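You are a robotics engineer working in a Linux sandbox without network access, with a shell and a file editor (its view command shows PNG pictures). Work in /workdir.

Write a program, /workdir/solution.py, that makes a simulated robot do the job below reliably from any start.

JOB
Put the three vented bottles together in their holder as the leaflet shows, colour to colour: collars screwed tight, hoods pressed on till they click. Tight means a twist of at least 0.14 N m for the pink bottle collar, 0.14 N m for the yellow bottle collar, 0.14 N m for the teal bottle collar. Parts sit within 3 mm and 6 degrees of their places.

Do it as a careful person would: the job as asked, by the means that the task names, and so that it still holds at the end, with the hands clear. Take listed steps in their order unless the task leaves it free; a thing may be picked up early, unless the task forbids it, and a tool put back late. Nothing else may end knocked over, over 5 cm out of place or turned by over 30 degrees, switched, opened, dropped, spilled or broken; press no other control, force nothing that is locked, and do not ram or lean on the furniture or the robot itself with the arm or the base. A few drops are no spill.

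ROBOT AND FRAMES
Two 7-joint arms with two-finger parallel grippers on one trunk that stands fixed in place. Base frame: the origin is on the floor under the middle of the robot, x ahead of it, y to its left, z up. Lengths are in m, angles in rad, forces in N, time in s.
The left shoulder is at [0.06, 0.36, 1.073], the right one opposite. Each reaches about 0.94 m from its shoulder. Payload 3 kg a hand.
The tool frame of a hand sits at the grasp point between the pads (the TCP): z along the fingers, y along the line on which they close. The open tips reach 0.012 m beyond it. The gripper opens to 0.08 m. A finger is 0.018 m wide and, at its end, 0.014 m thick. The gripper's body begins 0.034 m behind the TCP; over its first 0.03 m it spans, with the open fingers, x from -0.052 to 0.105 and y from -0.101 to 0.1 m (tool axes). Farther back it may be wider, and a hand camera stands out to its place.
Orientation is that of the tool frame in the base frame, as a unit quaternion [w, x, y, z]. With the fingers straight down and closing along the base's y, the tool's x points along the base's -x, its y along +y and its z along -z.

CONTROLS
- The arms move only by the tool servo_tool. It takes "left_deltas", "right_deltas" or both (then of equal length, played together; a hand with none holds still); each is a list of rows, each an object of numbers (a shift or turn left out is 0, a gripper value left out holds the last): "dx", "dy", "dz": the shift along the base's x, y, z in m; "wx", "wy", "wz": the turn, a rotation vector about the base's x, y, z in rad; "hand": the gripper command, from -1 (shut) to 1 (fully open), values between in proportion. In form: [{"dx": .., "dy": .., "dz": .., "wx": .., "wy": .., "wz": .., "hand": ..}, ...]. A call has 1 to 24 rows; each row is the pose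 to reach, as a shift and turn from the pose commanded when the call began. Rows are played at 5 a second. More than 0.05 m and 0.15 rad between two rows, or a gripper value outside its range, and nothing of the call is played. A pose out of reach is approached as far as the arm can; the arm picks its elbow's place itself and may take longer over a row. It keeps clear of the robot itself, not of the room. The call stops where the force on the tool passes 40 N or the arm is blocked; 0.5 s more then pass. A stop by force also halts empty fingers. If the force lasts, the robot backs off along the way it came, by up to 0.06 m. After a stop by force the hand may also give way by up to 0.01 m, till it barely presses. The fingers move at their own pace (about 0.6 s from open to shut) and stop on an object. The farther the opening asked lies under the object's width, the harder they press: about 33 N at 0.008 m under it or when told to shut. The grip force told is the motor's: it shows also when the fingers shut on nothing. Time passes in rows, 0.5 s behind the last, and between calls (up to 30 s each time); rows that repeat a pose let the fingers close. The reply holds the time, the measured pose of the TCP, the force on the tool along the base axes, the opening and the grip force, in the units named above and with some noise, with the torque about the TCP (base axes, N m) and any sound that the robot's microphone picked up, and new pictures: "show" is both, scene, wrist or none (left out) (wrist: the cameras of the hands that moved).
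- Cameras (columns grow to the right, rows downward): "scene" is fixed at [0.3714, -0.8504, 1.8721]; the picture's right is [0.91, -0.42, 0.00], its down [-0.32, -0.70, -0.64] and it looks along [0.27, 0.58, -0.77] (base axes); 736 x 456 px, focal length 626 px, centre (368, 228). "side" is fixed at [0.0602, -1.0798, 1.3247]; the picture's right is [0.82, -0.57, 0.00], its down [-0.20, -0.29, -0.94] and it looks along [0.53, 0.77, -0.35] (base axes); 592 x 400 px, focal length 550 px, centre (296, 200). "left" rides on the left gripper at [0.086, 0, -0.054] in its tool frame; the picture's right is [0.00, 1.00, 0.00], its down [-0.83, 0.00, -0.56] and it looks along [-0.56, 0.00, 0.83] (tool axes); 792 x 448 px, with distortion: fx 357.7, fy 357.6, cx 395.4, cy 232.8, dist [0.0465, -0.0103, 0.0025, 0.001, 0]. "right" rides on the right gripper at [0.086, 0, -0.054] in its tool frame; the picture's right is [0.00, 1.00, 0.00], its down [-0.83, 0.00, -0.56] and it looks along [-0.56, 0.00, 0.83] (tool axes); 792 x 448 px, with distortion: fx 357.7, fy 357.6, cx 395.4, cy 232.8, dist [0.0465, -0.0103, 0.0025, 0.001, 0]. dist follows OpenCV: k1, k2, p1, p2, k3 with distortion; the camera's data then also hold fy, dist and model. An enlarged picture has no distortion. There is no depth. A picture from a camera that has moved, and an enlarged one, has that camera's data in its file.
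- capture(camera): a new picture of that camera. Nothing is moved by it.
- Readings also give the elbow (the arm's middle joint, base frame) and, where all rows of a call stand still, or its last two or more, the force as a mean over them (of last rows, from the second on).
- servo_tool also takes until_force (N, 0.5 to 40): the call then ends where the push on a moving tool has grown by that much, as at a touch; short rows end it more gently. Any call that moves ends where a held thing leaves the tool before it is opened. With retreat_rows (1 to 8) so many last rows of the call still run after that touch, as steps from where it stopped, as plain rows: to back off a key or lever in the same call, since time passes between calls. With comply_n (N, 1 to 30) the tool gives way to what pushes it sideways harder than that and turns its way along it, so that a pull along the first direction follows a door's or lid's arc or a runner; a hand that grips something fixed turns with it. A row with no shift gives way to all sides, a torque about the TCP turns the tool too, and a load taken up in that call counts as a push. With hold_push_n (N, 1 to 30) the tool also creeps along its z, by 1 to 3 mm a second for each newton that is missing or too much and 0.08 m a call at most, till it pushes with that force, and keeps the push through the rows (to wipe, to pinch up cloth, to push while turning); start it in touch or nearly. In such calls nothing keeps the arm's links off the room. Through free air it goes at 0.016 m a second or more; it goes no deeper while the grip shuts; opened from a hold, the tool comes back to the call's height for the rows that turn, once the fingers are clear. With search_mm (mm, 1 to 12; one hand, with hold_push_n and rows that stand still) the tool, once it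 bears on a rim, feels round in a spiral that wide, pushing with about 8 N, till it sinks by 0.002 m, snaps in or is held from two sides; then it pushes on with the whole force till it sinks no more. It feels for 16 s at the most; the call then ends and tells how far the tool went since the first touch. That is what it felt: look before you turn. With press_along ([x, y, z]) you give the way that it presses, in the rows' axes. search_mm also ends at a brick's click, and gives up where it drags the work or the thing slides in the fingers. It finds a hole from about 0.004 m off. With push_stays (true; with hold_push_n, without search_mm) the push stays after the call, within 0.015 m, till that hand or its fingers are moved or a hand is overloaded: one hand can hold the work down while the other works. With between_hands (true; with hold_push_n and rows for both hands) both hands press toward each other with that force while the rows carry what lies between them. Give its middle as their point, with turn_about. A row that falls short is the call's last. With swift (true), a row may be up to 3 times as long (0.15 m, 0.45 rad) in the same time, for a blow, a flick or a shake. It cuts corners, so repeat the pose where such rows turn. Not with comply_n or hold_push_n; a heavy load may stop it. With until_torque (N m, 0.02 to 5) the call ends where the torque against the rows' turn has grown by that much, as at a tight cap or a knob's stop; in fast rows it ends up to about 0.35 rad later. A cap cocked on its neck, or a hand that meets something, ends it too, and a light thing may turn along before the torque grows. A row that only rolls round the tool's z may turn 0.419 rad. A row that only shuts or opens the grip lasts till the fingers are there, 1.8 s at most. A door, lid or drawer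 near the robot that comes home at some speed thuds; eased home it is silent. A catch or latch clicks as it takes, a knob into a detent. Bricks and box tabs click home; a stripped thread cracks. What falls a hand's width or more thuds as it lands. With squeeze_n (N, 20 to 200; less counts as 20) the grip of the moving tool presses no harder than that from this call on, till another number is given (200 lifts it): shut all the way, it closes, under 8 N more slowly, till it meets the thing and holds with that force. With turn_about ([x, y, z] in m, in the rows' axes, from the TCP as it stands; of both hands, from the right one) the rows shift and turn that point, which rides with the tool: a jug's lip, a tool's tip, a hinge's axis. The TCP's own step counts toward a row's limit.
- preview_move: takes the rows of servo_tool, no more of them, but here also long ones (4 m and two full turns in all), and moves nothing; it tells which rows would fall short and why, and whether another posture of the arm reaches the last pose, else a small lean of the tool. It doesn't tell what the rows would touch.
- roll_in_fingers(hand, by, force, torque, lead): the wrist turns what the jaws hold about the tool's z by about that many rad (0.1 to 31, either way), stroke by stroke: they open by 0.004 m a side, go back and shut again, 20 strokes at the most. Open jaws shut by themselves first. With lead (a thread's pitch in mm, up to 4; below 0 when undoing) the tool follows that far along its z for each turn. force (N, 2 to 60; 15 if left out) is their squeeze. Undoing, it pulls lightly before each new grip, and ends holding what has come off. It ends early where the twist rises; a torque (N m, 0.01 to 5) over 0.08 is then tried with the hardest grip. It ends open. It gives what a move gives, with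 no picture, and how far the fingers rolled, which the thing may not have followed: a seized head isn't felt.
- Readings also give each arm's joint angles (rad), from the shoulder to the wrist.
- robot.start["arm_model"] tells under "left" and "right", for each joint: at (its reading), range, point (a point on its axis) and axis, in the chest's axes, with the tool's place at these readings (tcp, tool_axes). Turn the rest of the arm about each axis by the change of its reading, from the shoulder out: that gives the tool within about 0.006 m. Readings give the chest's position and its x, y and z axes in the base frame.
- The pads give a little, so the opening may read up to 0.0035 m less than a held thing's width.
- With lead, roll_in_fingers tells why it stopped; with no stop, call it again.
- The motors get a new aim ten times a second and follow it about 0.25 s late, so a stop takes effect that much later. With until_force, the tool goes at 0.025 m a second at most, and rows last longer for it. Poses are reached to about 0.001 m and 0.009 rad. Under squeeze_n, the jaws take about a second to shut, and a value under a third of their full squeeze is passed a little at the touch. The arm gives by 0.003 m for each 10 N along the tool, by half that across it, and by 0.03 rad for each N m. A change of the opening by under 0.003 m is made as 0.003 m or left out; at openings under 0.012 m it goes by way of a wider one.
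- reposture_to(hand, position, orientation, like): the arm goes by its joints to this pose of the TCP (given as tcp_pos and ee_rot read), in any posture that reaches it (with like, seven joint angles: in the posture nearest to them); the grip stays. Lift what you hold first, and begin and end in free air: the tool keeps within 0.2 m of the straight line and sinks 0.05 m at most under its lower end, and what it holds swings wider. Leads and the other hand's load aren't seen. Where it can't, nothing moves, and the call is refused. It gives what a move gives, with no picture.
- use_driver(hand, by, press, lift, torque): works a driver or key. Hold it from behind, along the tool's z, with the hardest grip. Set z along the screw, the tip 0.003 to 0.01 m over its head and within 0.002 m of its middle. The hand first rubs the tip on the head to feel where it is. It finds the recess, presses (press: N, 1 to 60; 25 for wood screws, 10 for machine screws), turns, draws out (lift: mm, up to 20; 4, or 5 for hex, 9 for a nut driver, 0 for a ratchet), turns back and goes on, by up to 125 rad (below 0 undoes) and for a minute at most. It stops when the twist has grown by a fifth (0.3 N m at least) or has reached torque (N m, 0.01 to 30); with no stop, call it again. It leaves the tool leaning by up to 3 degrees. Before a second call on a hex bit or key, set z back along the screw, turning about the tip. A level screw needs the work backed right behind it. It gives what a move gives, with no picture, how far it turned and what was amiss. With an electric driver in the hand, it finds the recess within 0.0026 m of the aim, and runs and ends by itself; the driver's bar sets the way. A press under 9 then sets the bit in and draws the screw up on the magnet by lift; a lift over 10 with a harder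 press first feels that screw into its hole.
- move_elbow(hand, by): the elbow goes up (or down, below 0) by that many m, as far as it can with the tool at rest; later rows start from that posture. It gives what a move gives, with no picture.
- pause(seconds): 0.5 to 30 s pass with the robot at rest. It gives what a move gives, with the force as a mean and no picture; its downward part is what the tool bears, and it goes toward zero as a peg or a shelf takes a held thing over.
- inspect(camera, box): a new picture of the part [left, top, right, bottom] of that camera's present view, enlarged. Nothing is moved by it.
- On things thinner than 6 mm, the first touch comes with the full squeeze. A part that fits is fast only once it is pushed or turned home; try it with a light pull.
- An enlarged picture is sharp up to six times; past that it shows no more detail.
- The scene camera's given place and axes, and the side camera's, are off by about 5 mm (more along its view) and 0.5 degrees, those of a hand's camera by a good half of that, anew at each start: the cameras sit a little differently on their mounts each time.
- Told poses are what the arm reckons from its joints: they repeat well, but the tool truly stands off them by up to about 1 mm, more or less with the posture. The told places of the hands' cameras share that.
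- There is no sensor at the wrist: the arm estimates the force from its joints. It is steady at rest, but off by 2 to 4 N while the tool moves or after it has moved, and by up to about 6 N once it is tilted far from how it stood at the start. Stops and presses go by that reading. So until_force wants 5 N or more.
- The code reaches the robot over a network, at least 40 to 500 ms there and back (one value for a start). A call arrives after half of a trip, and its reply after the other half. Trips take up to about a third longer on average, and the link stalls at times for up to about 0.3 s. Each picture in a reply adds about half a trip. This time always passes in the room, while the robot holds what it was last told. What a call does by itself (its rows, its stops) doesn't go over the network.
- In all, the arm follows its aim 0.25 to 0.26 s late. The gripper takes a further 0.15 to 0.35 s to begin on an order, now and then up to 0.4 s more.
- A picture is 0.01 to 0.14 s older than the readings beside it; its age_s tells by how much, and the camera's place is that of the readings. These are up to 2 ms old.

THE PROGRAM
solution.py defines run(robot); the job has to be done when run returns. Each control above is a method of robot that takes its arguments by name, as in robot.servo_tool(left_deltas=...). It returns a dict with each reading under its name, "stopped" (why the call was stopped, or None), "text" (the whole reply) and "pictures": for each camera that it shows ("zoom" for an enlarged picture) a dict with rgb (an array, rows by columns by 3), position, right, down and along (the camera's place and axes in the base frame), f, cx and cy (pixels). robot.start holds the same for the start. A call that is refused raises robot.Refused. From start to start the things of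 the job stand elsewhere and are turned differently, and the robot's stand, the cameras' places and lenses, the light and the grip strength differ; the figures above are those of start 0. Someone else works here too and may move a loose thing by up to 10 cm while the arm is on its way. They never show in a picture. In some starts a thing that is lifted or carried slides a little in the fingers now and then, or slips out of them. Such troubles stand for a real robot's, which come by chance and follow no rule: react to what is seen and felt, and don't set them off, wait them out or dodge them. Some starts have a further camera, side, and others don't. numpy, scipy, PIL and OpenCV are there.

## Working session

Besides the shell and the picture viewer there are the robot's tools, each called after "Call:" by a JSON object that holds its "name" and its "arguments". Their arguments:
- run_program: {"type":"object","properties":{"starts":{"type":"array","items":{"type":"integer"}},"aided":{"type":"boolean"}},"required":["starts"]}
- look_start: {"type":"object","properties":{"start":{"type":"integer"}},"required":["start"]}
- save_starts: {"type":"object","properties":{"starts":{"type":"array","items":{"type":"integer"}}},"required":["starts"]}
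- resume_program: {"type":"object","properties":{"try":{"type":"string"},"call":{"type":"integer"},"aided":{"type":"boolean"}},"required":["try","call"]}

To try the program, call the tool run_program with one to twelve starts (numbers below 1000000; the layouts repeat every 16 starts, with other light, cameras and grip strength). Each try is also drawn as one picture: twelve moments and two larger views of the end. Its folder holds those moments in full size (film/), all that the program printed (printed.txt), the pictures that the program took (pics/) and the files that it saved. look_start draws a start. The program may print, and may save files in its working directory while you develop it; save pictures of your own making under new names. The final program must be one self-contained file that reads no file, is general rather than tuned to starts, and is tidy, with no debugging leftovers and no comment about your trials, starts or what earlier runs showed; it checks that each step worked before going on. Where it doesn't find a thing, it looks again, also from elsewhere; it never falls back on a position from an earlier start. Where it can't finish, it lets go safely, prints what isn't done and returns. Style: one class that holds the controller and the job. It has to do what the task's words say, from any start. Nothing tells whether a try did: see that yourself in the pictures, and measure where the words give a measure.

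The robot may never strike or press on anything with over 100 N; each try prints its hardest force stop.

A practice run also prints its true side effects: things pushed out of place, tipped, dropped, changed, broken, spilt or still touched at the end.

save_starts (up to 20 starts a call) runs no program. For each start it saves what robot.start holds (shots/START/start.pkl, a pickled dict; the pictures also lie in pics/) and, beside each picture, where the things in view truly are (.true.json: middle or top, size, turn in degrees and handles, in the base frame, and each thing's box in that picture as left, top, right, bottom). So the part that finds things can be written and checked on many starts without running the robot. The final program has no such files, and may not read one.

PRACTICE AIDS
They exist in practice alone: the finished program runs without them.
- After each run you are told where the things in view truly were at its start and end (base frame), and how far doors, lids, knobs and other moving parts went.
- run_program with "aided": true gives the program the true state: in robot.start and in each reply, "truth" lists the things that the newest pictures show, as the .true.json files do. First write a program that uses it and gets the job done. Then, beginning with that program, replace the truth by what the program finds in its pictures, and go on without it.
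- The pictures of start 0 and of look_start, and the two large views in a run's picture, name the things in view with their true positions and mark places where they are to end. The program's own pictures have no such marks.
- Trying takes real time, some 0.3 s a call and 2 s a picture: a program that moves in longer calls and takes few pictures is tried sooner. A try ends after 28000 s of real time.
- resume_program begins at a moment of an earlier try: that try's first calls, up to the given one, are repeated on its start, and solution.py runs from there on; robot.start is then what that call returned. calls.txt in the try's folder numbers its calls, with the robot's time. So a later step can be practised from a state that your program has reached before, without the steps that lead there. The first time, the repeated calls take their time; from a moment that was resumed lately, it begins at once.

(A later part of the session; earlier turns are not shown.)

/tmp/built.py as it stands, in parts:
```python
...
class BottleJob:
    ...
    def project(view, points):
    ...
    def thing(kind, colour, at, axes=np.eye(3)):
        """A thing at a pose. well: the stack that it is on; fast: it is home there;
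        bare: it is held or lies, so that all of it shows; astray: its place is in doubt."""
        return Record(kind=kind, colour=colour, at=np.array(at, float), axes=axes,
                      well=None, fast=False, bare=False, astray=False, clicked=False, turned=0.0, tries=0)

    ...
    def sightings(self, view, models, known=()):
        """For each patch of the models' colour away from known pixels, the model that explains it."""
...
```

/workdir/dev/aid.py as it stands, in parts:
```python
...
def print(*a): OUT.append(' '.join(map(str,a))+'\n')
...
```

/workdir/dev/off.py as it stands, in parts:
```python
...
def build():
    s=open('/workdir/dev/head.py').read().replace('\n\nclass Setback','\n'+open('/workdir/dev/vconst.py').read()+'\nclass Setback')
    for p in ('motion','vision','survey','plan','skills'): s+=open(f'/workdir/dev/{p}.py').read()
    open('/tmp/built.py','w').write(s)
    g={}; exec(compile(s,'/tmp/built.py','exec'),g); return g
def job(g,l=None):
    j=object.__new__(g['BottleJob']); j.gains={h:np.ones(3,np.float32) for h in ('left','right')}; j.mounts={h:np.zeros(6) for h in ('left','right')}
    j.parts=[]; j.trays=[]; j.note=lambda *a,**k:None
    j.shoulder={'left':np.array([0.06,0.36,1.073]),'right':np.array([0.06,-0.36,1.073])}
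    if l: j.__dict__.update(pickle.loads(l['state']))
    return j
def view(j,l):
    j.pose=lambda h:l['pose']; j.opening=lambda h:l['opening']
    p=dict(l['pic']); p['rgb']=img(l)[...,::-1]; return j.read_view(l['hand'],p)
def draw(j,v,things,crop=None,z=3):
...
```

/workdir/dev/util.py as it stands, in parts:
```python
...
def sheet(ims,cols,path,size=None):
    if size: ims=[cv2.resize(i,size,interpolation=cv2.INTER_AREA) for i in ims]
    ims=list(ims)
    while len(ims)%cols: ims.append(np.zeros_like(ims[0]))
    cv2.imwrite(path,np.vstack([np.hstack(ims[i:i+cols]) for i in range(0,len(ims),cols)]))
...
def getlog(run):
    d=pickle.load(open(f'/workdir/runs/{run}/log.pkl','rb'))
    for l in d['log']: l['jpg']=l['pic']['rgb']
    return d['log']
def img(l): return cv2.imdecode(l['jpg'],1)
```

```bash
cd /workdir/dev; cat plan.py
```

```text
    # ---------------------------------------------------------------- planning

    def stack(self, well):
        return [part for part in self.parts if part.well == well]

    def obstacles(self, skip=()):
        """All that stands about, as rounded boxes: x, y, yaw, half sizes, radius, bottom, top."""
        def box(frame, along, across, half_x, half_y, bottom, top):
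            x, y, _ = frame.at + frame.axes @ (along, across, 0)
            return x, y, np.arctan2(frame.axes[1, 0], frame.axes[0, 0]), half_x, half_y, 0, TABLE + bottom, TABLE + top

        holder = self.footing(self.holder)
        boxes = [box(holder, 0, 0, 2, 2, -1, 0), box(holder, 0, 0, *np.divide(HOLDER_SIZE, 2), -1, HOLDER_TOP)]
        boxes += [box(self.layout, LEAFLET_BACK + 0.12 + 0.03 * step, 0, 0.15, LEAFLET_WIDTH / 2, -1, 0.05 * step)
                  for step in range(1, 7)]
        for tray in self.trays:
            x, y = np.divide(tray.size, 2)
            boxes.append(box(tray, 0, 0, x, y, -1, TRAY_FLOOR - 0.001))
            for side in (-1, 1):
                boxes += [box(tray, side * (x - 0.003), 0, 0.003, y, -1, TRAY_RIM),
                          box(tray, 0, side * (y - 0.003), x, 0.003, -1, TRAY_RIM)]
        x, y = np.divide(RACK_SIZE, 2)
        boxes.append(box(self.rack, 0, 0, x, y, RACK_TOP - RACK_PLATE, RACK_TOP))
        boxes += [box(self.rack, side * (x - 0.003), 0, 0.003, y, -1, RACK_TOP) for side in (-1, 1)]
        for part in self.parts:
            if part.astray or any(part is other for other in skip):
                continue
            for radius, bottom, top in PARTS[part.kind].bulk:
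                ends = part.at + np.outer((bottom, top), part.axes[:, 2])
                if self.lean(part) < 0.3:
                    boxes.append((*ends[1, :2], 0, 0, 0, radius, *ends[:, 2]))
                else:
                    x, y, _ = ends[1] - ends[0]
                    boxes.append((*ends.mean(axis=0)[:2], np.arctan2(y, x), np.hypot(x, y) / 2, 0, radius,
                                  0, ends[:, 2].max() + radius))
        return np.array(boxes)

    @staticmethod
    @cache
    def hand_hull(gap):
        """Points on the fingers, body, camera and wrist, in tool axes."""
        points = [(x, side * (gap / 2 + y * (0.014 + 0.0004 * (12 - 1000 * z) * (z < 0))), z)
                  for side in (-1, 1) for x in (-0.009, 0.009) for y in (0, 0.5, 1)
                  for z in np.linspace(0.012, -0.03, 8)]
        points += [(x, y, -0.034) for x in np.linspace(-0.03, 0.03, 5) for y in np.linspace(-0.1, 0.1, 15)]
        points += [(x, 0, -0.034) for x in np.linspace(-0.025, 0.025, 11)]
        points += [(x, y, z) for x, z in ((-0.052, -0.043), (0.06, -0.036), (0.075, -0.036), (0.09, -0.036),
                                          (0.105, -0.036)) for y in np.linspace(-0.025, 0.025, 4)]
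        points += [(x, y, -0.064) for x in (-0.052, 0.105) for y in (-0.025, 0, 0.025)]
        points += [(0.06 * np.cos(turn), 0.06 * np.sin(turn), z) for z in (-0.12, -0.18, -0.24) for turn in range(6)]
        return np.array(points)

    @staticmethod
    def clearance(points, boxes):
        """Least distance from the points to the boxes; negative inside one."""
        low, high = points.min(axis=0) - 0.05, points.max(axis=0) + 0.05
        reach = (np.hypot(boxes[:, 3], boxes[:, 4]) + boxes[:, 5])[:, None]
        near = ((boxes[:, :2] + reach > low[:2]) & (boxes[:, :2] - reach < high[:2])).all(axis=1)
        x, y, yaw, half_x, half_y, radius, bottom, top = boxes[near].T
        dx, dy, z = points[:, :1] - x, points[:, 1:2] - y, points[:, 2:]
        along = np.abs(dx * np.cos(yaw) + dy * np.sin(yaw)) - half_x
        across = np.abs(dy * np.cos(yaw) - dx * np.sin(yaw)) - half_y
        aside = np.where((along < 0) & (across < 0), np.maximum(along, across),
                         np.hypot(np.maximum(along, 0), np.maximum(across, 0))) - radius
        return np.maximum(aside, np.maximum(z - top, bottom - z)).min(initial=1.0)

    def slack(self, hand, point, axes):
        """How far the arm is from full stretch in this pose."""
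        lever = self.shoulder[hand] - point + WRIST_BACK * axes[:, 2]
        along = lever @ axes[:, 2]
        return ARM_LENGTH - np.hypot(np.linalg.norm(lever - along * axes[:, 2]) - WRIST_ASIDE, along)

    def grasp_point(self, part, yaw, tilt):
        """The TCP that puts the pads on a part's axis, their corners no lower along it than when upright."""
        axes, axis = self.attitude(yaw, tilt), part.axes[:, 2]
        height = PARTS[part.kind].grip + 0.006 * (abs(axis @ axes[:, 2]) - 1) + 0.009 * abs(axis @ axes[:, 0])
        return part.at + height * axis - 0.006 * axes[:, 2]

    def pose_cost(self, hand, point, axes, gap, boxes):
        """What speaks against a pose and the way to it along the fingers: stretch, tight places, failures."""
        slack = self.slack(hand, point, axes)
        if slack < 0.005:
            return np.inf
        hull = self.hand_hull(gap) @ axes.T + point
        room = self.clearance(np.concatenate([hull - back * axes[:, 2] for back in (0, 0.02, 0.045, 0.075)]), boxes)
        if room < 0.001:
            return np.inf
        failures = sum(hand == other and np.linalg.norm(point - there) < 0.03 and np.trace(axes.T @ turned) > 2.9
                       for other, there, turned in self.bad_poses)
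        return (max(0.03 - slack, 0) / 0.018) ** 2 + (max(0.0065 - room, 0) / 0.003) ** 2 + 3 * failures

    def stance(self, hand, part, slant, boxes):
        """The best yaw and tilt in which a hand takes a part with its fingers aslant to the part's axis."""
        lean, heading = self.lean(part), np.arctan2(part.axes[1, 2], part.axes[0, 2])
        low, high = self.bearing(hand, part.at) + np.array(YAW_RANGE[hand])
        if lean < 0.15:
            choices = [(yaw, slant) for yaw in np.arange(low, high + 0.01, 0.1)]
        else:
            choices = [(self.unwind(hand, part.at, heading), slant - lean),
                       (self.unwind(hand, part.at, heading + np.pi), slant + lean)]
        best = Record(cost=np.inf)
        for yaw, tilt in sorted(choices, key=lambda choice: abs(choice[0])):
            cost = 0.25 * abs(yaw) + 0.5 * (tilt / 0.26) ** 2
            if cost < best.cost and low <= yaw <= high + 0.01 and abs(tilt) < 1.1:
                cost += self.pose_cost(hand, self.grasp_point(part, yaw, tilt), self.attitude(yaw, tilt),
                                       PARTS[part.kind].gap, boxes)
                if cost < best.cost:
                    best = Record(cost=cost, yaw=yaw, tilt=tilt)
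        return best

    def plan(self, loose):
        """The next carry for these parts of a kind: straight to a well, or first to a place in between."""
        kind = loose[0].kind
        wells, spot = self.open_wells(kind), self.free_spot(kind)
        places = {index: (part, [part]) for index, part in enumerate(loose)}
        places.update({well: (self.thing(kind, None, self.seat(kind, well)), self.stack(well)) for well in wells})
        places["spot"] = (self.thing(kind, None, spot), [])
        covered = [index for index, part in enumerate(loose) if self.way_out(part)]

        @cache
        def stance(place, hand, slant):
            return self.stance(hand, places[place][0], slant, self.obstacles(places[place][1]))

        def carry(start, end):
            best = Record(cost=NO_WAY)
            for slant, hand in product(TILTS, () if start in covered else HANDS):
                if 0.5 * (slant / 0.26) ** 2 < best.cost and stance(start, hand, slant).cost < best.cost:
                    pick, put = stance(start, hand, slant), stance(end, hand, slant)
                    if pick.cost + put.cost < best.cost:
                        best = Record(cost=pick.cost + put.cost, hand=hand, pick=pick, put=put,
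                                      goal=places[end][0].at, well=None if end == "spot" else end)
            return best

        plans = {}
        for (index, part), well in product(enumerate(loose), wells):
            if part.colour in (None, well):
                plan = carry(index, well)
                if plan.cost > 2.0 and np.linalg.norm(spot - part.at) > 0.01:
                    relay = carry(index, "spot")
                    relay.cost += carry("spot", well).cost + 2.0
                    plan = min(plan, relay, key=lambda option: option.cost)
                plan.part, plans[index, well] = part, plan
        count = len({well for _, well in plans}) if loose[0].colour else min(len(loose), len(wells))
        matchings = [[plans.get(pair) for pair in zip(order, chosen)]
                     for order in permutations(range(len(loose)), count) for chosen in permutations(wells, count)]
        matching = min((m for m in matchings if all(m)), key=lambda m: sum(plan.cost for plan in m))
        return min(matching, key=lambda option: option.cost)

    def open_wells(self, kind):
        """The wells that wait for a part of this kind."""
        return [well for well in COLOURS
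                if [part.fast for part in self.stack(well)] == [True] * STEPS.index(kind)]

    def free_spot(self, kind):
        """Where a part can wait: a vent in an empty hole of the rack, the others where both hands reach."""
        if kind == "vent":
            holes = [self.rack.at + self.rack.axes @ (step * RACK_PITCH, 0, RACK_TOP) for step in (0, -1, 1)]
            return min(holes, key=lambda hole: sum(np.linalg.norm(part.at - hole) < 0.03 and not part.astray
                                                   for part in self.parts))
        boxes = self.obstacles()[1:]
        spots = [self.layout.at + self.layout.axes @ (back, left, 0)
                 for back in (-0.125, -0.16) for left in np.linspace(-0.08, 0.08, 9)]
        return min(spots, key=lambda spot: abs(spot[1]) - 3 * spot[0]
                   - 100 * min(self.clearance(spot[None] + 0.003 * UP, boxes[boxes[:, 7] > TABLE + 0.004]), 0.05))

    def way_out(self, part):
        """How far a part has to come out from under the rack's plate before it can be lifted."""
        radius = max(radius for radius, _, _ in PARTS[part.kind].bulk)
        if part.at[2] > TABLE + 0.03 or not self.is_over(part.at, self.rack, np.add(RACK_SIZE, (0, 2 * radius + 0.006))):
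            return 0.0
        return RACK_SIZE[1] / 2 + radius + 0.007 - (part.at - self.rack.at) @ self.rack.axes[:, 1]

    def plan_draw(self, part):
        """How to pinch a part under the rack's plate, as low and as short of its axis as need be."""
        boxes, out, best = self.obstacles([part]), self.rack.axes[:, 1], Record(cost=np.inf)
        hand, shape = self.nearer(part.at), PARTS[part.kind]
        for swing, tilt, sink, short, rest in product(
                (0, 0.15, -0.15, 0.3, -0.3, 0.5, -0.5), np.radians([0, -15, -30, -40, -46, -52, -56, -59, -62]),
                np.arange(0, 0.0141, 0.001), (0, 0.0015, 0.003, 0.0045), (0, 0.01)):
            cost = abs(swing) + 0.5 * abs(tilt) + 100 * sink + 600 * short + 50 * rest
            if cost < best.cost and rest < self.way_out(part) - 0.008:
                yaw = self.unwind(hand, part.at, np.arctan2(out[1], out[0]) + swing)
                point = self.grasp_point(part, yaw, tilt) - sink * UP + short * out
                way, gap = (self.way_out(part) - rest) * out, max(shape.gap, 0.042 if sink else 0.0)
                for place in (point, point + way + 0.002 * UP):
                    if cost < best.cost:
                        cost += self.pose_cost(hand, place, self.attitude(yaw, tilt), gap, boxes)
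                if cost < best.cost:
                    best = Record(cost=cost, hand=hand, point=point, yaw=yaw, tilt=tilt, gap=gap, way=way)
        if best.cost == np.inf:
            raise Setback("no hand reaches it under the rack")
        return best

    def plan_strokes(self, collar):
        """Hand, tilt and range of yaw for the longest easy strokes round a collar."""
        boxes, best = self.obstacles(self.stack(collar.well)), Record(cost=np.inf)
        for tilt, hand in product(np.radians([0, 3, 6, 9, 12, 16, 20]), HANDS):
            if 8 * tilt + 1 > best.cost:
                break
            yaws = self.bearing(hand, collar.at) + np.arange(YAW_RANGE[hand][0], YAW_RANGE[hand][1] + 0.01, 0.1)
            costs = np.array([self.pose_cost(hand, self.grasp_point(collar, yaw, tilt), self.attitude(yaw, tilt),
                                             PARTS["collar"].gap, boxes) for yaw in yaws])
            for low in range(len(yaws)):
                for high in range(low + 6, min(low + 27, len(yaws))):
                    cost = (costs[low:high + 1].max() + 8 * tilt + 3.0 / (yaws[high] - yaws[low])
                            + 0.2 * abs(yaws[high] + yaws[low]))
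                    if cost < best.cost:
                        best = Record(cost=cost, hand=hand, tilt=tilt, start=yaws[high], end=yaws[low])
        if best.cost == np.inf:
            raise Setback("no hand can turn it")
        return best
```

```bash
cd /workdir/dev; cat skills.py; cat log.py off.py show.py rep.sh mkresume.py ed.py
```

```text
    # ------------------------------------------------------------------ skills

    def holds(self, hand, part):
        low, high = PARTS[part.kind].held
        return low < self.opening(hand) < high and self.readings[hand + "_grasp_force"] > 3

    def view_from(self, hand, point, yaw, tilt, back, gap=None):
        """Stand back from a TCP position along the fingers and take a picture."""
        self.travel(hand, point - back * self.attitude(yaw, tilt)[:, 2], yaw, tilt, gap)
        return self.look(hand)

    def reach_in(self, hand, point, yaw, tilt):
        """Bring the open jaws round a part, feeling the last of the way."""
        self.arrive(hand, (point - 0.04 * self.attitude(yaw, tilt)[:, 2], yaw, tilt))
        self.arrive(hand, (point, yaw, tilt), step=0.005, until_force=7)

    def let_go(self, hand, gap):
        """Open the jaws and draw the fingers back."""
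        self.jaws(hand, min(max(gap, self.opening(hand) + 0.008), 0.08))
        self.load = None
        self.shift(hand, -0.07 * self.aim[hand][1][:, 2], step=0.02)

    def note_grip(self, plan, view, held):
        """Keep a held part's pose in the axes of the tool."""
        point, axes = view.tool
        plan.offset, plan.turn = axes.T @ (held.at - point), axes.T @ held.axes

    def pick(self, plan):
        """Close in on a part by the pictures, grip it, see how it sits in the fingers and lift it."""
        hand, part, yaw, tilt = plan.hand, plan.part, plan.pick.yaw, plan.pick.tilt
        shape, planned = PARTS[part.kind], part.at.copy()
        for back in (0.085, 0.04):
            view = self.view_from(hand, self.grasp_point(part, yaw, tilt), yaw, tilt, back, shape.gap)
            if not self.spot(view, part) or np.linalg.norm(part.at - planned) > 0.008:
                raise Setback("it is not where it was")
        self.reach_in(hand, self.grasp_point(part, yaw, tilt), yaw, tilt)
        self.jaws(hand, 0.0, squeeze_n=shape.squeeze)
        if not self.holds(hand, part):
            raise Setback("the jaws missed it")
        view = self.look(hand)
        jaw = view.tool[1][:, 1]
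        held = self.thing(part.kind, part.colour, part.at - jaw * (jaw @ (part.at - view.tool[0])), part.axes)
        if part.kind == "teat":
            held.axes = (np.eye(3) + min(self.opening(hand) / 0.0098 - 1, 0) * np.outer(jaw, jaw)) @ held.axes
        found = self.fit([view], held, self.freedom(0.001, lean=0.003, squash=0.05), 10)
        self.note_grip(plan, view, found if found.support > 0.4 else held)
        self.note("pick", found=found, held=held, plan=plan)
        self.load = plan
        stopped = self.shift(hand, 0.012 * UP, step=0.006)
        if stopped:
            raise Setback(stopped)

    def spot_held(self, view, plan):
        """See whether and how the part still sits in the fingers."""
        point, axes = view.tool
        held = self.thing(plan.part.kind, plan.part.colour, point + axes @ plan.offset, axes @ plan.turn)
        held.bare = True
        slides = np.zeros((6, 7))
        slides[:3, :3] = (axes * (0.002, 0.0005, 0.002)).T
        slides[3, :6] = 0.04 * np.r_[np.cross(axes[:, 1], held.at - point), axes[:, 1]]
        slides[4, :6] = 0.005 * np.r_[np.cross(axes[:, 0], held.at - point), axes[:, 0]]
        slides[5, 6] = 0.004
        found = self.fit([view], held, slides, 12)
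        if found.support < 0.6 or np.linalg.norm(found.at - held.at) > 0.002:
            again = self.fit([view], self.fit([view], held, slides * np.c_[[4, 1, 4, 5, 4, 1]], 40), slides, 8)
            found = max(found, again, key=lambda fit: fit.support)
        self.note("held", found=found, held=held, plan=plan)
        if found.support < 0.35:
            raise Setback("it is not to be seen in the fingers")
        self.note_grip(plan, view, found)

    def spot_seat(self, view, kind, well):
        """Where a part is to end: in its well, or on the axis of what is there already."""
        expected = self.seat(kind, well)
        if not self.track_holder(view) and not self.track_holder(self.view_of(view.hand, self.dot(well), 0.27)):
            self.find_holder()
        goal, stack = self.seat(kind, well), self.stack(well)
        if np.linalg.norm(goal - expected) > 0.01:
            raise Setback("the holder is not where it was")
        if stack:
            base = next(part for part in stack if part.kind == ("collar" if kind == "hood" else "bottle"))
            found = self.fit([view], base, self.freedom(0.001), 6)
            if found.support > 0.4 and np.linalg.norm((found.at - goal)[:2]) < 0.003:
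                base.at = found.at
            goal[:2] = base.at[:2]
        return goal

    def put(self, plan):
        """Carry the held part over its goal, aim by the picture and lower it."""
        hand, part, yaw, tilt = plan.hand, plan.part, plan.put.yaw, plan.put.tilt
        for _ in range(4):
            point = plan.goal - self.attitude(yaw, tilt) @ plan.offset
            rise = max(TABLE + TRAVEL - point[2], 0.08)
            back = rise / np.cos(tilt / 2)
            view = self.view_from(hand, point + max(rise - 0.01 - back * np.cos(tilt), 0) * UP, yaw, tilt, back)
            if not self.holds(hand, part):
                raise Setback("it left the fingers")
            self.spot_held(view, plan)
            if plan.well:
                plan.goal = self.spot_seat(view, part.kind, plan.well)
            upright = np.arctan2(-plan.turn[0, 2], -plan.turn[2, 2])
            if abs(upright - tilt) > 0.025:
                tilt = np.clip(upright, -1.1, 1.1)
            if self.lower(plan, yaw, tilt):
                return
            self.shift(hand, (PARTS[part.kind].entry + 0.01) * UP, step=0.015)
        raise Setback("it does not go down")

    def lower(self, plan, yaw, tilt, beyond=0.004):
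        """Set the held part down by feel; says whether it got as far as it should."""
        hand, kind = plan.hand, plan.part.kind
        point = plan.goal - self.attitude(yaw, tilt) @ plan.offset
        entry = point + (PARTS[kind].entry + 0.008) * UP
        self.arrive(hand, (np.r_[point[:2], max(self.aim[hand][0][2], entry[2])], yaw, tilt), (entry, yaw, tilt))
        self.clicked = False
        self.move(hand, (point - beyond * UP, yaw, tilt), step=0.005, until_force=6)
        short = self.pose(hand)[0][2] - point[2]
        self.note("lower", short=short, plan=plan)
        if not self.holds(hand, plan.part):
            raise Setback("it left the fingers")
        return short < {"teat": 0.013, "bottle": 0.025}.get(kind, 0.003) if plan.well else short < 0.004

    def press(self, hand):
        """Push the held hood down till it clicks: with a rising steady force, then with firmer strokes."""
        for push in (9, 16, 23, 30, 30):
            if not self.clicked:
                self.servo(hand, [self.aim[hand]] * 5, 0.0, hold_push_n=push, press_along=[0, 0, -1], squeeze_n=200)
                self.note("press", push=push, clicked=self.clicked)
        for step in (0.0015, 0.003):
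            if not self.clicked:
                self.shift(hand, 0.002 * UP)
                self.shift(hand, -0.022 * UP, step=step, until_force=34)
                self.note("press", step=step, clicked=self.clicked)
        return self.clicked

    def is_seated(self, view, part, well):
        """Whether a view shows the part straight and down on its seat; if so it joins that stack."""
        model = self.thing(part.kind, part.colour, self.spot_seat(view, part.kind, well))
        model.well = well
        found = self.fit([view], model, self.freedom(0.002, 0.001, 0.03), 12)
        self.note("seated", found=found, goal=model.at)
        if (found.support < 0.45 or np.linalg.norm((found.at - model.at)[:2]) > 0.0025
                or abs(found.at[2] - model.at[2]) > 0.0025 or self.lean(found) > 0.09):
            return False
        part.at, part.axes, part.well = np.r_[found.at[:2], model.at[2]], np.eye(3), well
        part.bare = part.astray = False
        part.fast, part.turned = part.kind not in ("collar", "hood"), 0.0
        return True

    def carry(self, plan):
        """Take a part to its goal and see that it stays there."""
        hand, part = plan.hand, plan.part
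        self.take_turn(hand)
        part.astray = True
        self.pick(plan)
        self.put(plan)
        part.at, part.axes, part.bare = plan.goal, np.eye(3), False
        part.clicked = bool(plan.well) and part.kind == "hood" and self.press(hand)
        self.let_go(hand, PARTS[part.kind].gap)
        view = self.look(hand)
        if not (self.is_seated(view, part, plan.well) if plan.well else self.spot(view, part)):
            raise Setback("it did not stay as it was put")
        part.astray = False

    def draw_out(self, part):
        """Slide a part out from under the rack's plate."""
        plan = self.plan_draw(part)
        self.note("draw", **vars(plan))
        hand, yaw, tilt = plan.hand, plan.yaw, plan.tilt
        self.take_turn(hand)
        part.astray = True
        self.travel(hand, plan.point - 0.085 * self.attitude(yaw, tilt)[:, 2], yaw, tilt, plan.gap)
        self.reach_in(hand, plan.point, yaw, tilt)
        self.jaws(hand, 0.0, squeeze_n=20)
        self.note("pinch")
        if self.opening(hand) < 0.002:
            raise Setback("the jaws missed it")
        self.move(hand, (plan.point + 0.1 * plan.way + 0.001 * UP, yaw, tilt),
                  (plan.point + plan.way + 0.002 * UP, yaw, tilt), step=0.005, until_force=12)
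        part.at = part.at + (self.pose(hand)[0] - plan.point) * (1, 1, 0)
        self.note("pinch")
        self.let_go(hand, plan.gap)
        part.astray = not self.spot(self.look(hand), part, 16)

    def press_again(self, hood):
        """Take hold of a hood that sits on its collar without having clicked, and press it home."""
        if not hood.clicked:
            boxes = self.obstacles(self.stack(hood.well))
            stances = [(self.stance(hand, hood, tilt, boxes), hand) for hand in HANDS for tilt in TILTS[:5]]
            stance, hand = min(stances, key=lambda option: option[0].cost)
            if stance.cost == np.inf:
                raise Setback("no hand reaches it")
            yaw, tilt, gap = stance.yaw, stance.tilt, PARTS["hood"].gap
            self.take_turn(hand)
            view = self.view_from(hand, self.grasp_point(hood, yaw, tilt), yaw, tilt, 0.08, gap)
            hood.at = self.spot_seat(view, "hood", hood.well)
            self.reach_in(hand, self.grasp_point(hood, yaw, tilt), yaw, tilt)
            self.jaws(hand, 0.0, squeeze_n=200)
            self.clicked = False
            hood.clicked = self.holds(hand, hood) and self.press(hand)
            self.let_go(hand, gap)
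        hood.fast = hood.clicked

    def stroke(self, hand, around, end, firm):
        """Turn the held collar toward a yaw under a push; gives the turn made and whether the twist stopped it."""
        for force in (5, 11, 17) if firm else (4, 8):
            push = dict(hold_push_n=force, press_along=[0, 0, -1])
            self.servo(hand, [self.aim[hand]] * 2, **push)
        start = self.angles(hand)[0]
        yaws = np.linspace(start, end, int((start - end) / (0.09 if firm else 0.14)) + 2)[1:25]
        drift = self.aim[hand][0] - around(start)[0]
        poses = [(point + drift, self.attitude(yaw, tilt)) for point, yaw, tilt in map(around, yaws)]
        stopped = self.servo(hand, poses, until_torque=0.24 if firm else 0.5, **push)["stopped"]
        return start - self.angles(hand)[0], "torque" in (stopped or "")

    def screw(self, collar):
        """Run a collar down its thread and tighten it, pushing the bottle down so that it doesn't spin."""
        plan = self.plan_strokes(collar)
        hand, tilt, gap = plan.hand, plan.tilt, PARTS["collar"].gap
        self.note("strokes", plan=plan)
        self.take_turn(hand)
        middle = np.clip(0.0, plan.end, plan.start)
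        view = self.view_from(hand, self.grasp_point(collar, middle, tilt), middle, tilt, 0.07, gap)
        target = self.thing("collar", collar.colour, self.spot_seat(view, "collar", collar.well) - 0.001 * UP)

        def around(yaw):
            return self.grasp_point(target, yaw, tilt), yaw, tilt

        self.arrive(hand, (around(plan.start)[0] - 0.07 * self.attitude(plan.start, tilt)[:, 2], plan.start, tilt))
        self.reach_in(hand, *around(plan.start))
        self.jaws(hand, 0.0, squeeze_n=200)
        stops, limit, tight = 0, collar.turned + 17, False
        for _ in range(40):
            if tight or collar.turned > limit:
                break
            if self.angles(hand)[0] - plan.end < 0.45 or not self.holds(hand, collar):
                self.jaws(hand, gap)
                self.arrive(hand, *[around(yaw) for yaw in np.linspace(self.angles(hand)[0], plan.start, 8)[1:]])
                self.jaws(hand, 0.0, squeeze_n=200)
            if not self.holds(hand, collar):
                raise Setback("the jaws missed it")
            turn, stopped = self.stroke(hand, around, plan.end, firm=collar.turned > 6.5)
            collar.turned += turn
            stops = (stops + 1 if turn < 0.4 else 1) if stopped else 0
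            tight = stops >= (2 if collar.turned > COLLAR_TURN else 6)
            self.note("stroke", turned=collar.turned, stops=stops)
        self.let_go(hand, gap)
        view = self.view_from(hand, self.grasp_point(target, middle, tilt), middle, tilt, 0.07)
        goal = self.spot_seat(view, "collar", collar.well) - COLLAR_TRAVEL * UP
        found = self.fit([view], self.thing("collar", collar.colour, goal), self.freedom(0.0005, 0.003, 0.02), 12)
        self.note("screwed", found=found, goal=goal)
        collar.at = np.r_[found.at[:2], goal[2]]
        collar.fast = tight and found.support > 0.45 and found.at[2] - goal[2] < 0.0025

    # ----------------------------------------------------------------- the job

    def free_hand(self):
        """After a setback: set down what the working hand still holds, and draw it back."""
        hand, plan = self.busy, self.load
        if plan:
            part, hand = plan.part, plan.hand
            if self.holds(hand, part):
                plan.goal, plan.well = self.free_spot(part.kind), None
                tilt = np.clip(np.arctan2(-plan.turn[0, 2], -plan.turn[2, 2]), -1.0, 0.5)
                with suppress(Setback):
                    self.take_turn(hand)
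                    self.travel(hand, np.r_[plan.goal[:2], TABLE + TRAVEL], 0.0, tilt)
                    self.lower(plan, 0.0, tilt, beyond=0.02)
            part.at = self.aim[hand][0].copy()
        if plan or self.aim[hand][0][2] < TABLE + TRAVEL - 0.02:
            self.let_go(hand, PARTS[plan.part.kind].gap if plan else 0.0)

    def find_again(self, part):
        """Find a part whose place is in doubt: on a stack near by, or anywhere else."""
        for well in self.open_wells(part.kind):
            seat = self.seat(part.kind, well)
            if np.linalg.norm((part.at - seat)[:2]) < 0.045:
                for yaw in (0.0, 0.5):
                    view = self.view_of(self.nearer(seat), seat, 0.17, yaw * np.sign(seat[1]), 0.1)
                    if part.colour in (None, well) and self.is_seated(view, part, well):
                        return
                model = self.thing(part.kind, part.colour, seat + 0.004 * UP)
                found = self.fit([view], model, self.freedom(0.006, 0.006, 0.2), 30)
                found = found.support > 0.5 and self.confirm(view, found)
                if found:
                    part.at, part.axes, part.bare, part.astray = found.at, found.axes, False, False
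                    return
        if not self.relocate(part):
            part.tries += TRIES // 2

    def waiting(self, kind):
        """The parts of a kind that still have to be, and can be, worked on."""
        wells = self.open_wells(kind)
        return [part for part in self.parts if part.kind == kind and not part.fast and part.tries < TRIES
                and (part.well or any(part.colour in (None, well) for well in wells))]

    def advance(self, parts):
        """Do the next thing for one of the waiting parts."""
        part = max(parts, key=lambda part: (part.astray, bool(part.well)))
        plan = None if part.astray or part.well else self.plan(parts)
        part = plan.part if plan else part
        part.tries += 1
        if part.astray:
            self.find_again(part)
        elif part.well:
            (self.screw if part.kind == "collar" else self.press_again)(part)
        elif self.way_out(part):
            self.draw_out(part)
        elif plan.cost < NO_WAY:
            self.note("plan", plan=plan)
            self.carry(plan)
        else:
            self.note("plan", plan=plan)
            part.astray, part.tries = True, part.tries + 2

    def run(self):
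        try:
            self.survey()
            self.note("survey")
            for kind in STEPS:
                while parts := self.waiting(kind):
                    try:
                        self.advance(parts)
                    except Setback as trouble:
                        self.note("SETBACK", why=str(trouble)[:90])
                        self.free_hand()
        except Setback as trouble:
            print("Stopped:", trouble)
        for hand in HANDS:
            with suppress(Setback):
                self.park(hand)
        for well in COLOURS:
            missing = STEPS[sum(part.fast for part in self.stack(well)):]
            print(f"{well} bottle:", "not done: " + ", ".join(missing) if missing else "done")

import pickle,traceback,time as _time
OUT=[]
_print=print
def say(*a): OUT.append(' '.join(map(str,a))+'\n')
def short(s): return '' if not s else ('TORQUE' if 'torque grew' in s else 'TOUCH' if 'as was asked' in s else s[:100])
NAMES={'bottle':'vented','vent':'vent tube','teat':'teat','collar':'collar','hood':'hood'}
LIFT={'bottle':0.043,'vent':-0.017,'teat':0.017,'collar':0.0108,'hood':0.018}
mm=lambda a:'('+' '.join('%.1f'%x for x in np.ravel(a)*1000)+')'
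class Logged(BottleJob):
    log=None; truth=None; lasthand='left'; lastreply=None
    def true(self,p):
        c=[(np.array(t['centre'])-LIFT[p.kind]*p.axes[:,2],t) for t in self.truth or [] if NAMES[p.kind] in t['name'] and (p.colour is None or p.colour in t['name'])]
        if not c: return ''
        a,t=min(c,key=lambda x:np.linalg.norm(x[0]-p.at)); return f"err{mm(p.at-a)} tt{t['tilt']}"
    def note(self,tag,**k):
        h=self.lasthand; r=self.readings; out=[]; f=k.get('found'); p=k.get('plan')
        if tag=='survey':
            out=[f"holder {self.holder.round(4)} n={len(self.parts)} mounts {[mm(m) for m in self.mounts.values()]} trays",*[f"{t.at[:2].round(3)} {np.arctan2(t.axes[1,0],t.axes[0,0]):.3f} s{t.support:.2f}" for t in self.trays],'rack',mm([(q.at-self.rack.at)@self.rack.axes[:,1] for q in self.parts if q.kind=='vent'])]
            self.truth=self.robot.start.get('truth'); out+=['\n  ',' '.join(q.kind[0]+self.true(q)[3:-4] for q in self.parts)] if self.truth else []
        elif tag=='plan':
            out=[p.part.colour,p.part.kind,p.part.at.round(3),'lean%.2f'%self.lean(p.part),'c%.1f'%p.cost]+([p.hand,'->',p.well,'pick %.2f %.2f put %.2f %.2f'%(p.pick.yaw,p.pick.tilt,p.put.yaw,p.put.tilt)] if p.cost<1e3 else [])
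        elif tag=='strokes': out=[p.hand,'%.2f %.2f..%.2f'%(p.tilt,p.start,p.end)]
        else:
            if f is not None:
                ref=k['held'].at if 'held' in k else k['goal']; d=f.at-ref
                if 'held' in k: d=self.pose(p.hand)[1].T@d
                out+=[f"d{mm(d)} lean{self.lean(f):.3f} det{np.linalg.det(f.axes):.2f} s{f.support:.2f}/{f.seen:.2f}",self.true(f)]
            out+=[f"{n}={np.round(v,4) if isinstance(v,(float,np.ndarray)) else v}" for n,v in k.items() if n not in('found','held','plan','goal','way')]
            if tag in('lower','stroke','press','pick','pinch'): out.append(f"F{r[h+'_wrist_force']} z{r[h+'_tcp_pos'][2]} o{r[h+'_opening']} g{r[h+'_grasp_force']} {short(self.lastreply['stopped'])}")
        say(f"[{r['clock']:.0f}]",tag,*out)
    def servo(self,hand,poses,gap=None,**o):
        self.lasthand=hand
        r=self.lastreply=super().servo(hand,poses,gap,**o)
        ex=[l for l in r['text'].split('\n') if l and not l.startswith(('left','right','chest','clock','stop','truth'))]
        if ex or (r['stopped'] and 'asked' not in r['stopped']): say(f"[{r['clock']:.0f}] !!",hand,r[hand+'_tcp_pos'],r[hand+'_opening'],[e[:150] for e in ex],short(r['stopped']))
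        return r
    def read_view(self,hand,picture):
        if self.log is None: self.log=[]
        p=dict(picture); p['rgb']=cv2.imencode('.jpg',p['rgb'][...,::-1],[cv2.IMWRITE_JPEG_QUALITY,96,cv2.IMWRITE_JPEG_SAMPLING_FACTOR,cv2.IMWRITE_JPEG_SAMPLING_FACTOR_444])[1]
        self.truth=self.readings.get('truth')
        state=pickle.dumps({k:getattr(self,k) for k in('mounts','gains','holder','slots','trays','rack','parts','layout')})
        self.log.append(dict(hand=hand,pic=p,pose=self.pose(hand),opening=self.opening(hand),truth=self.truth,clock=self.readings['clock'],state=state,stack=[f.name for f in traceback.extract_stack()[-7:-2]]))
        return super().read_view(hand,picture)
    def dump(self):
        pickle.dump(dict(log=self.log or []),open('log.pkl','wb')); open('out.txt','w').write(''.join(OUT))
def run(robot):
    job=JOB(robot)
    try: job.run()
    except Exception: say(traceback.format_exc()); print('CRASH')
    finally: say('cpu',_time.process_time()); job.dump()
JOB=Logged
"""offline harness"""
import sys,pickle,time,subprocess; sys.path.insert(0,'/workdir/dev')
from util import *
def build():
    s=open('/workdir/dev/head.py').read().replace('\n\nclass Setback','\n'+open('/workdir/dev/vconst.py').read()+'\nclass Setback')
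    for p in ('motion','vision','survey','plan','skills'): s+=open(f'/workdir/dev/{p}.py').read()
    open('/tmp/built.py','w').write(s)
    g={}; exec(compile(s,'/tmp/built.py','exec'),g); return g
def job(g,l=None):
    j=object.__new__(g['BottleJob']); j.gains={h:np.ones(3,np.float32) for h in ('left','right')}; j.mounts={h:np.zeros(6) for h in ('left','right')}
    j.parts=[]; j.trays=[]; j.note=lambda *a,**k:None
    j.shoulder={'left':np.array([0.06,0.36,1.073]),'right':np.array([0.06,-0.36,1.073])}
    if l: j.__dict__.update(pickle.loads(l['state']))
    return j
def view(j,l):
    j.pose=lambda h:l['pose']; j.opening=lambda h:l['opening']
    p=dict(l['pic']); p['rgb']=img(l)[...,::-1]; return j.read_view(l['hand'],p)
def draw(j,v,things,crop=None,z=3):
    im=np.clip(v.rgb[...,::-1]*(0.7+0.3*v.clear[...,None]),0,255).astype(np.uint8); im=cv2.resize(im,None,fx=z,fy=z,interpolation=cv2.INTER_CUBIC)
    allp=[]
    for t in things:
        for sp,pl,n,tint in j.outline(v,t):
            f,c=j.edges(v,pl,n,tint,3); allp.append(pl)
            for p,d in zip(pl,f): cv2.circle(im,(p*z).astype(int).tolist(),1,(0,255,0) if abs(d)<1.3 else (0,0,255),-1)
    if crop:
        a=np.concatenate(allp); c=((a.min(0)+a.max(0))/2*z).astype(int); h=crop*z//2
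        im=cv2.copyMakeBorder(im,h,h,h,h,0); c=np.clip(c,0,[792*z,448*z]); im=im[c[1]:c[1]+2*h,c[0]:c[0]+2*h]
    return im
def listing(L):
    for i,l in enumerate(L): print(i,round(l['clock']),l['hand'],l['stack'][-3:])
# show.py RUN t0 t1 [cols] : sheet of the pictures between two clock times
import sys; from off import *
L=getlog(sys.argv[1]); t0,t1=float(sys.argv[2]),float(sys.argv[3]); ims=[]
for i,l in enumerate(L):
    if t0<=l['clock']<=t1:
        im=img(l); cv2.putText(im,f"{i} t{l['clock']:.0f} {l['hand']} {' '.join(l['stack'][-3:-1])}",(5,22),0,0.7,(0,0,255),2); ims.append(im)
cols=int(sys.argv[4]) if len(sys.argv)>4 else 2
sheet(ims,cols,'/tmp/s.png',(1584//max(cols,2),896//max(cols,2))); print(len(ims))
#!/bin/bash
# rep.sh NNN : short report
cd /workdir/runs
for d in $1_*; do echo "== $d $(tr '\n' ';' < $d/printed.txt | cut -c1-200)"; grep -E "SETBACK|Traceback|Error|guess|draw |!!|c1000" $d/out.txt | grep -v "heard: snap'\] *$" | cut -c1-190; echo "   turned: $(grep -B1 screwed $d/out.txt | grep -o 'turned=[0-9.]*' | cut -c8-11 | tr '\n' ' ') dz: $(grep screwed $d/out.txt | awk '{print $5}' | tr '\n' ' ') press: $(grep 'clicked=True' $d/out.txt | awk '{print $3}' | tr '\n' ' ') minseat: $(grep seated $d/out.txt | grep -o ' s[01]\.[0-9]*' | sort | head -2 | tr -d '\n') minheld: $(grep ' held ' $d/out.txt | grep -o ' s[01]\.[0-9]*' | sort | head -2 | tr -d '\n') lowers: $(grep -c lower $d/out.txt)"; done
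# mkresume.py RUN clock > extra : class Resumed with the state of the last picture before that time
import sys,base64; from util import *
L=[l for l in getlog(sys.argv[1]) if l['clock']<=float(sys.argv[2])]
print(f'''
import base64
STATE=pickle.loads(base64.b64decode({base64.b64encode(L[-1]['state'])!r}))
class Resumed(Logged):
    def __init__(self,robot):
        robot.start.setdefault('arm_model',{{h:{{'point':[[0.06,0.36*SIDE[h],0]]}} for h in HANDS}})
        robot.start.setdefault('chest position',[0,0,1.073])
        super().__init__(robot); self.__dict__.update(STATE)
        if self.layout is None:
            self.layout=self.footing(self.holder)
            if (self.trays[0].at-self.rack.at)@self.rack.axes[:,1]<0: self.rack.axes=self.rack.axes*(-1,-1,1)
            for p in self.parts: p.__dict__.update(fast=bool(p.well),astray=False,clicked=False,turned=0.0,tries=0)
    def survey(self): pass
JOB=Resumed
''')
def edit(f,*pairs):
    s=open(f).read()
    for a,b in pairs:
        assert s.count(a)==1,(f,a,s.count(a))
        s=s.replace(a,b)
    open(f,'w').write(s)
```

```bash
cd /workdir/dev; cat util.py; ls ../runs | tail -12; cat > t_h.py <<'E'
from off import *
g=build()
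for run in sys.argv[1:]:
    L=getlog(run)
    for i,l in enumerate(L[:16]):
        j=job(g,l); v=view(j,l)
        out=[]
        for c in g['COLOURS']:
            ds=j.sightings(v,[j.thing('dot',c,(g['TABLE']+g['HOLDER_TOP'])*g['UP'])])
            out.append(c+' '+' '.join(f"{d.at[:2].round(3)}s{d.support:.2f}" for d in ds))
        print(i,l['hand'],l['stack'][-3:-1],None if j.holder is None else j.holder.round(3),' | '.join(out))
E
python3 t_h.py 020_start23 020_start24
```

```text
import json,cv2,numpy as np
def load(p):
    c=json.load(open(p+'.json'))
    for k in ('position','right','down','along','dist'):
        if k in c: c[k]=np.array(c[k],float)
    c['rgb']=cv2.imread(p+'.png')[...,::-1].copy()
    return c
def proj(c,P):
    d=np.asarray(P,float)-c['position']; z=d@c['along']; x=d@c['right']/z; y=d@c['down']/z
    if 'dist' in c:
        k1,k2,p1,p2,k3=c['dist']; r=x*x+y*y; g=1+r*(k1+r*(k2+r*k3))
        x,y=x*g+2*p1*x*y+p2*(r+2*x*x), y*g+p1*(r+2*y*y)+2*p2*x*y
    return np.stack([c['cx']+c['f']*x,c['cy']+c.get('fy',c['f'])*y],-1)
def plane(c,o,a,b,w,h,res):
    u,v=np.meshgrid((np.arange(w)-w/2)*res,(np.arange(h)-h/2)*res)
    uv=proj(c,np.array(o)+u[...,None]*np.array(a)+v[...,None]*np.array(b)).astype(np.float32)
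    return cv2.remap(c['rgb'],uv[...,0]-.5,uv[...,1]-.5,cv2.INTER_CUBIC)[...,::-1].copy()
def grid(im,step,every=2):
    h,w=im.shape[:2]; o=im.copy()
    for k in range(-40,41):
        col=(0,0,255) if k==0 else ((255,0,0) if k%every==0 else (90,90,90))
        cv2.line(o,(w//2+k*step,0),(w//2+k*step,h),col,1); cv2.line(o,(0,h//2+k*step),(w,h//2+k*step),col,1)
    return cv2.addWeighted(im,.7,o,.3,0)
def sheet(ims,cols,path,size=None):
    if size: ims=[cv2.resize(i,size,interpolation=cv2.INTER_AREA) for i in ims]
    ims=list(ims)
    while len(ims)%cols: ims.append(np.zeros_like(ims[0]))
    cv2.imwrite(path,np.vstack([np.hstack(ims[i:i+cols]) for i in range(0,len(ims),cols)]))
import pickle
def getlog(run):
    d=pickle.load(open(f'/workdir/runs/{run}/log.pkl','rb'))
    for l in d['log']: l['jpg']=l['pic']['rgb']
    return d['log']
def img(l): return cv2.imdecode(l['jpg'],1)
016_start3
017_start3
018_start3
019_start3
020_start17
020_start20
020_start22
020_start23
020_start24
020_start25
020_start26
020_start27
0 left ['survey', 'find_holder'] None pink [0.996 0.183]s0.62 [0.918 0.008]s0.57 [ 0.876 -0.097]s0.67 [0.607 0.131]s1.00 | yellow [0.996 0.219]s0.62 [0.999 0.084]s0.69 [0.901 0.093]s0.64 [ 0.912 -0.024]s0.64 [0.607 0.04 ]s1.00 | teal [0.999 0.12 ]s0.62 [0.891 0.175]s0.86 [0.895 0.061]s0.79 [ 0.606 -0.05 ]s0.70
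1 left ['survey', 'calibrate'] [0.936 0.099 0.159] pink [0.885 0.117]s0.77 | yellow [1.164 0.059]s0.62 [0.88  0.084]s0.82 [0.877 0.203]s0.61 | teal [1.151 0.004]s0.62 [0.876 0.052]s0.77 [0.873 0.17 ]s0.65
2 left ['survey', 'calibrate'] [0.936 0.099 0.159] pink  | yellow  | teal [0.898 0.175]s0.62
3 left ['survey', 'calibrate'] [0.936 0.099 0.159] pink  | yellow [0.602 0.037]s1.00 | teal [ 0.601 -0.055]s0.63
4 left ['survey', 'calibrate'] [0.936 0.099 0.159] pink [0.686 0.382]s0.56 | yellow  | teal [0.984 0.329]s0.70
5 left ['survey', 'calibrate'] [0.936 0.099 0.159] pink [0.607 0.131]s1.00 | yellow [0.607 0.04 ]s1.00 | teal 
6 left ['survey', 'calibrate'] [0.936 0.099 0.159] pink  | yellow  | teal [0.897 0.048]s0.59
7 left ['survey', 'find_holder'] [0.936 0.099 0.159] pink [0.997 0.184]s0.62 [1.    0.048]s0.62 [0.919 0.008]s0.57 [ 0.877 -0.097]s0.60 [0.607 0.131]s1.00 | yellow [0.997 0.219]s0.62 [1.    0.084]s0.69 [0.898 0.093]s0.64 [0.607 0.04 ]s1.00 | teal [1.   0.12]s0.62 [0.896 0.061]s0.71 [ 0.606 -0.05 ]s0.70
8 left ['survey', 'calibrate'] [ 0.642  0.04  -0.004] pink [0.608 0.132]s1.00 | yellow [0.934 0.098]s0.69 [ 0.948 -0.025]s0.62 [0.608 0.041]s1.00 | teal [0.925 0.064]s0.62 [ 0.607 -0.05 ]s0.62
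9 left ['survey', 'calibrate'] [ 0.642  0.04  -0.004] pink [0.607 0.133]s1.00 | yellow [0.607 0.042]s1.00 | teal 
10 left ['survey', 'calibrate'] [ 0.642  0.04  -0.004] pink  | yellow [0.605 0.041]s0.72 | teal 
11 left ['survey', 'calibrate'] [ 0.642  0.04  -0.004] pink [0.607 0.134]s1.00 | yellow [0.607 0.043]s1.00 | teal [ 0.606 -0.049]s0.57
12 left ['survey', 'calibrate'] [ 0.642  0.04  -0.004] pink [0.607 0.132]s1.00 | yellow [0.607 0.042]s1.00 | teal 
13 left ['survey', 'calibrate'] [ 0.642  0.04  -0.004] pink [0.608 0.133]s1.00 | yellow [0.608 0.042]s1.00 | teal [ 0.608 -0.05 ]s0.66
14 left ['survey', 'find_holder'] [ 0.642  0.04  -0.004] pink [0.996 0.184]s0.62 [0.919 0.008]s0.57 [0.904 0.126]s0.57 [ 0.877 -0.096]s0.67 [0.607 0.131]s1.00 | yellow [0.996 0.219]s0.62 [0.999 0.085]s0.69 [0.903 0.094]s0.64 [0.607 0.041]s1.00 | teal [0.999 0.121]s0.62 [0.892 0.175]s0.87 [0.893 0.062]s0.71 [ 0.606 -0.051]s0.65
15 left ['survey', 'calibrate'] [0.937 0.1   0.16 ] pink [1.176 0.122]s0.62 [0.958 0.018]s0.58 [0.881 0.237]s0.57 [0.884 0.117]s0.91 | yellow [1.161 0.06 ]s0.62 [0.876 0.203]s0.61 [0.88  0.084]s0.82 | teal [1.148 0.004]s0.62 [0.875 0.052]s0.83 [0.872 0.17 ]s0.61
0 left ['survey', 'find_holder'] None pink [0.714 0.234]s1.00 | yellow [1.002 0.01 ]s0.77 [0.716 0.142]s1.00 | teal [1.027 0.208]s0.58 [ 1.002 -0.023]s0.62 [0.718 0.051]s1.00
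1 left ['survey', 'calibrate'] [0.751 0.143 0.023] pink [1.058 0.267]s0.62 [0.712 0.233]s1.00 | yellow [1.048 0.231]s0.62 [1.063 0.107]s0.62 [0.714 0.141]s1.00 | teal [0.715 0.049]s0.62
2 left ['survey', 'calibrate'] [0.751 0.143 0.023] pink [0.711 0.233]s1.00 | yellow [0.713 0.141]s1.00 | teal 
3 left ['survey', 'calibrate'] [0.751 0.143 0.023] pink  | yellow [0.711 0.141]s0.64 | teal 
4 left ['survey', 'calibrate'] [0.751 0.143 0.023] pink [0.712 0.235]s1.00 | yellow [0.714 0.142]s1.00 | teal [0.716 0.05 ]s0.56
5 left ['survey', 'calibrate'] [0.751 0.143 0.023] pink [0.712 0.232]s1.00 | yellow [0.714 0.14 ]s0.89 | teal 
6 left ['survey', 'calibrate'] [0.751 0.143 0.023] pink [0.713 0.233]s1.00 | yellow [0.714 0.141]s1.00 | teal [0.715 0.048]s0.62
7 left ['survey', 'find_holder'] [0.751 0.143 0.023] pink [0.713 0.234]s1.00 | yellow [1.002 0.01 ]s0.62 [0.715 0.142]s1.00 | teal [1.026 0.208]s0.67 [ 1.001 -0.023]s0.62 [0.718 0.051]s1.00
8 left ['survey', 'calibrate'] [0.75  0.143 0.023] pink [1.056 0.267]s0.62 [0.712 0.233]s1.00 | yellow [1.047 0.231]s0.62 [1.061 0.107]s0.62 [0.714 0.141]s1.00 | teal [0.715 0.05 ]s0.62
9 left ['survey', 'calibrate'] [0.75  0.143 0.023] pink [0.711 0.233]s1.00 | yellow [0.713 0.141]s1.00 | teal 
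10 left ['survey', 'calibrate'] [0.75  0.143 0.023] pink  | yellow [0.711 0.141]s0.67 | teal 
11 left ['survey', 'calibrate'] [0.75  0.143 0.023] pink [0.712 0.235]s1.00 | yellow [0.714 0.142]s1.00 | teal [0.716 0.05 ]s0.58
12 left ['survey', 'calibrate'] [0.75  0.143 0.023] pink [0.712 0.232]s1.00 | yellow [0.714 0.14 ]s0.94 | teal 
13 left ['survey', 'calibrate'] [0.75  0.143 0.023] pink [0.713 0.234]s1.00 | yellow [0.714 0.141]s1.00 | teal [0.715 0.049]s0.59
14 left ['survey', 'find_holder'] [0.75  0.143 0.023] pink [0.714 0.234]s1.00 | yellow [1.047 0.126]s0.67 [1.002 0.01 ]s0.69 [0.716 0.142]s1.00 [0.702 0.435]s0.56 | teal [1.027 0.208]s0.67 [ 1.002 -0.023]s0.62 [0.718 0.051]s1.00
15 left ['survey', 'calibrate'] [0.751 0.143 0.023] pink [1.056 0.267]s0.62 [0.712 0.233]s1.00 | yellow [1.048 0.232]s0.69 [0.714 0.141]s1.00 | teal [1.039 0.197]s0.69 [0.715 0.049]s0.62
```

```bash
cd /workdir/dev; cat > t_d.py <<'E'
from off import *
g=build()
ims=[]
for run,idx in (('020_start23',(0,9,11,13)),('020_start24',(1,2,4,6))):
    L=getlog(run)
    for i in idx:
        l=L[i]; j=job(g,l); v=view(j,l)
        at=[0.607,-0.049,0.776] if '23' in run else [0.715,0.05,0.776]
        d=j.thing('dot','teal',at)
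        ims.append(draw(j,v,[d],crop=100,z=4))
        p=j.project(v,np.array(at)).astype(int); print(run,i,v.hsv[p[1],p[0]].round(2),v.rgb[p[1],p[0]].round(), img(l)[p[1],p[0]][::-1], j.gains[l['hand']], v.hsv[p[1],p[0]+40].round(2))
sheet(ims,4,'/tmp/s.png')
E
python3 t_d.py
```

```text
020_start23 0 [173.65   0.67 156.79] [ 51. 157. 146.] [ 52 157 143] [0.99640995 1.         1.0126897 ] [ 36.28   0.52 189.58]
020_start23 9 [174.63   0.68 147.72] [ 47. 148. 139.] [ 47 147 135] [0.98043805 1.         1.0219053 ] [ 37.02   0.53 175.47]
020_start23 11 [173.59   0.65 157.45] [ 55. 157. 146.] [ 55 157 146] [0.9968681 1.        1.000246 ] [ 36.69   0.51 197.54]
020_start23 13 [173.86   0.54 151.08] [ 70. 151. 143.] [ 69 151 145] [1.0123844 1.        0.9862396] [ 37.07   0.49 164.04]
020_start24 1 [176.49   0.67 144.18] [ 48. 144. 139.] [ 47 144 135] [1.0019437 1.        1.0233747] [ 37.79   0.51 171.86]
020_start24 2 [176.14   0.69 142.47] [ 45. 142. 136.] [ 46 143 134] [0.9924865 1.        1.0267894] [ 35.8    0.52 164.74]
020_start24 4 [175.18   0.65 140.16] [ 49. 140. 133.] [ 49 140 131] [1.0030017 1.        1.0145282] [ 36.44   0.5  179.89]
020_start24 6 [176.09   0.6  141.69] [ 56. 142. 136.] [ 56 142 133] [1.0017531 1.        1.02059  ] [ 37.23   0.51 156.82]
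```

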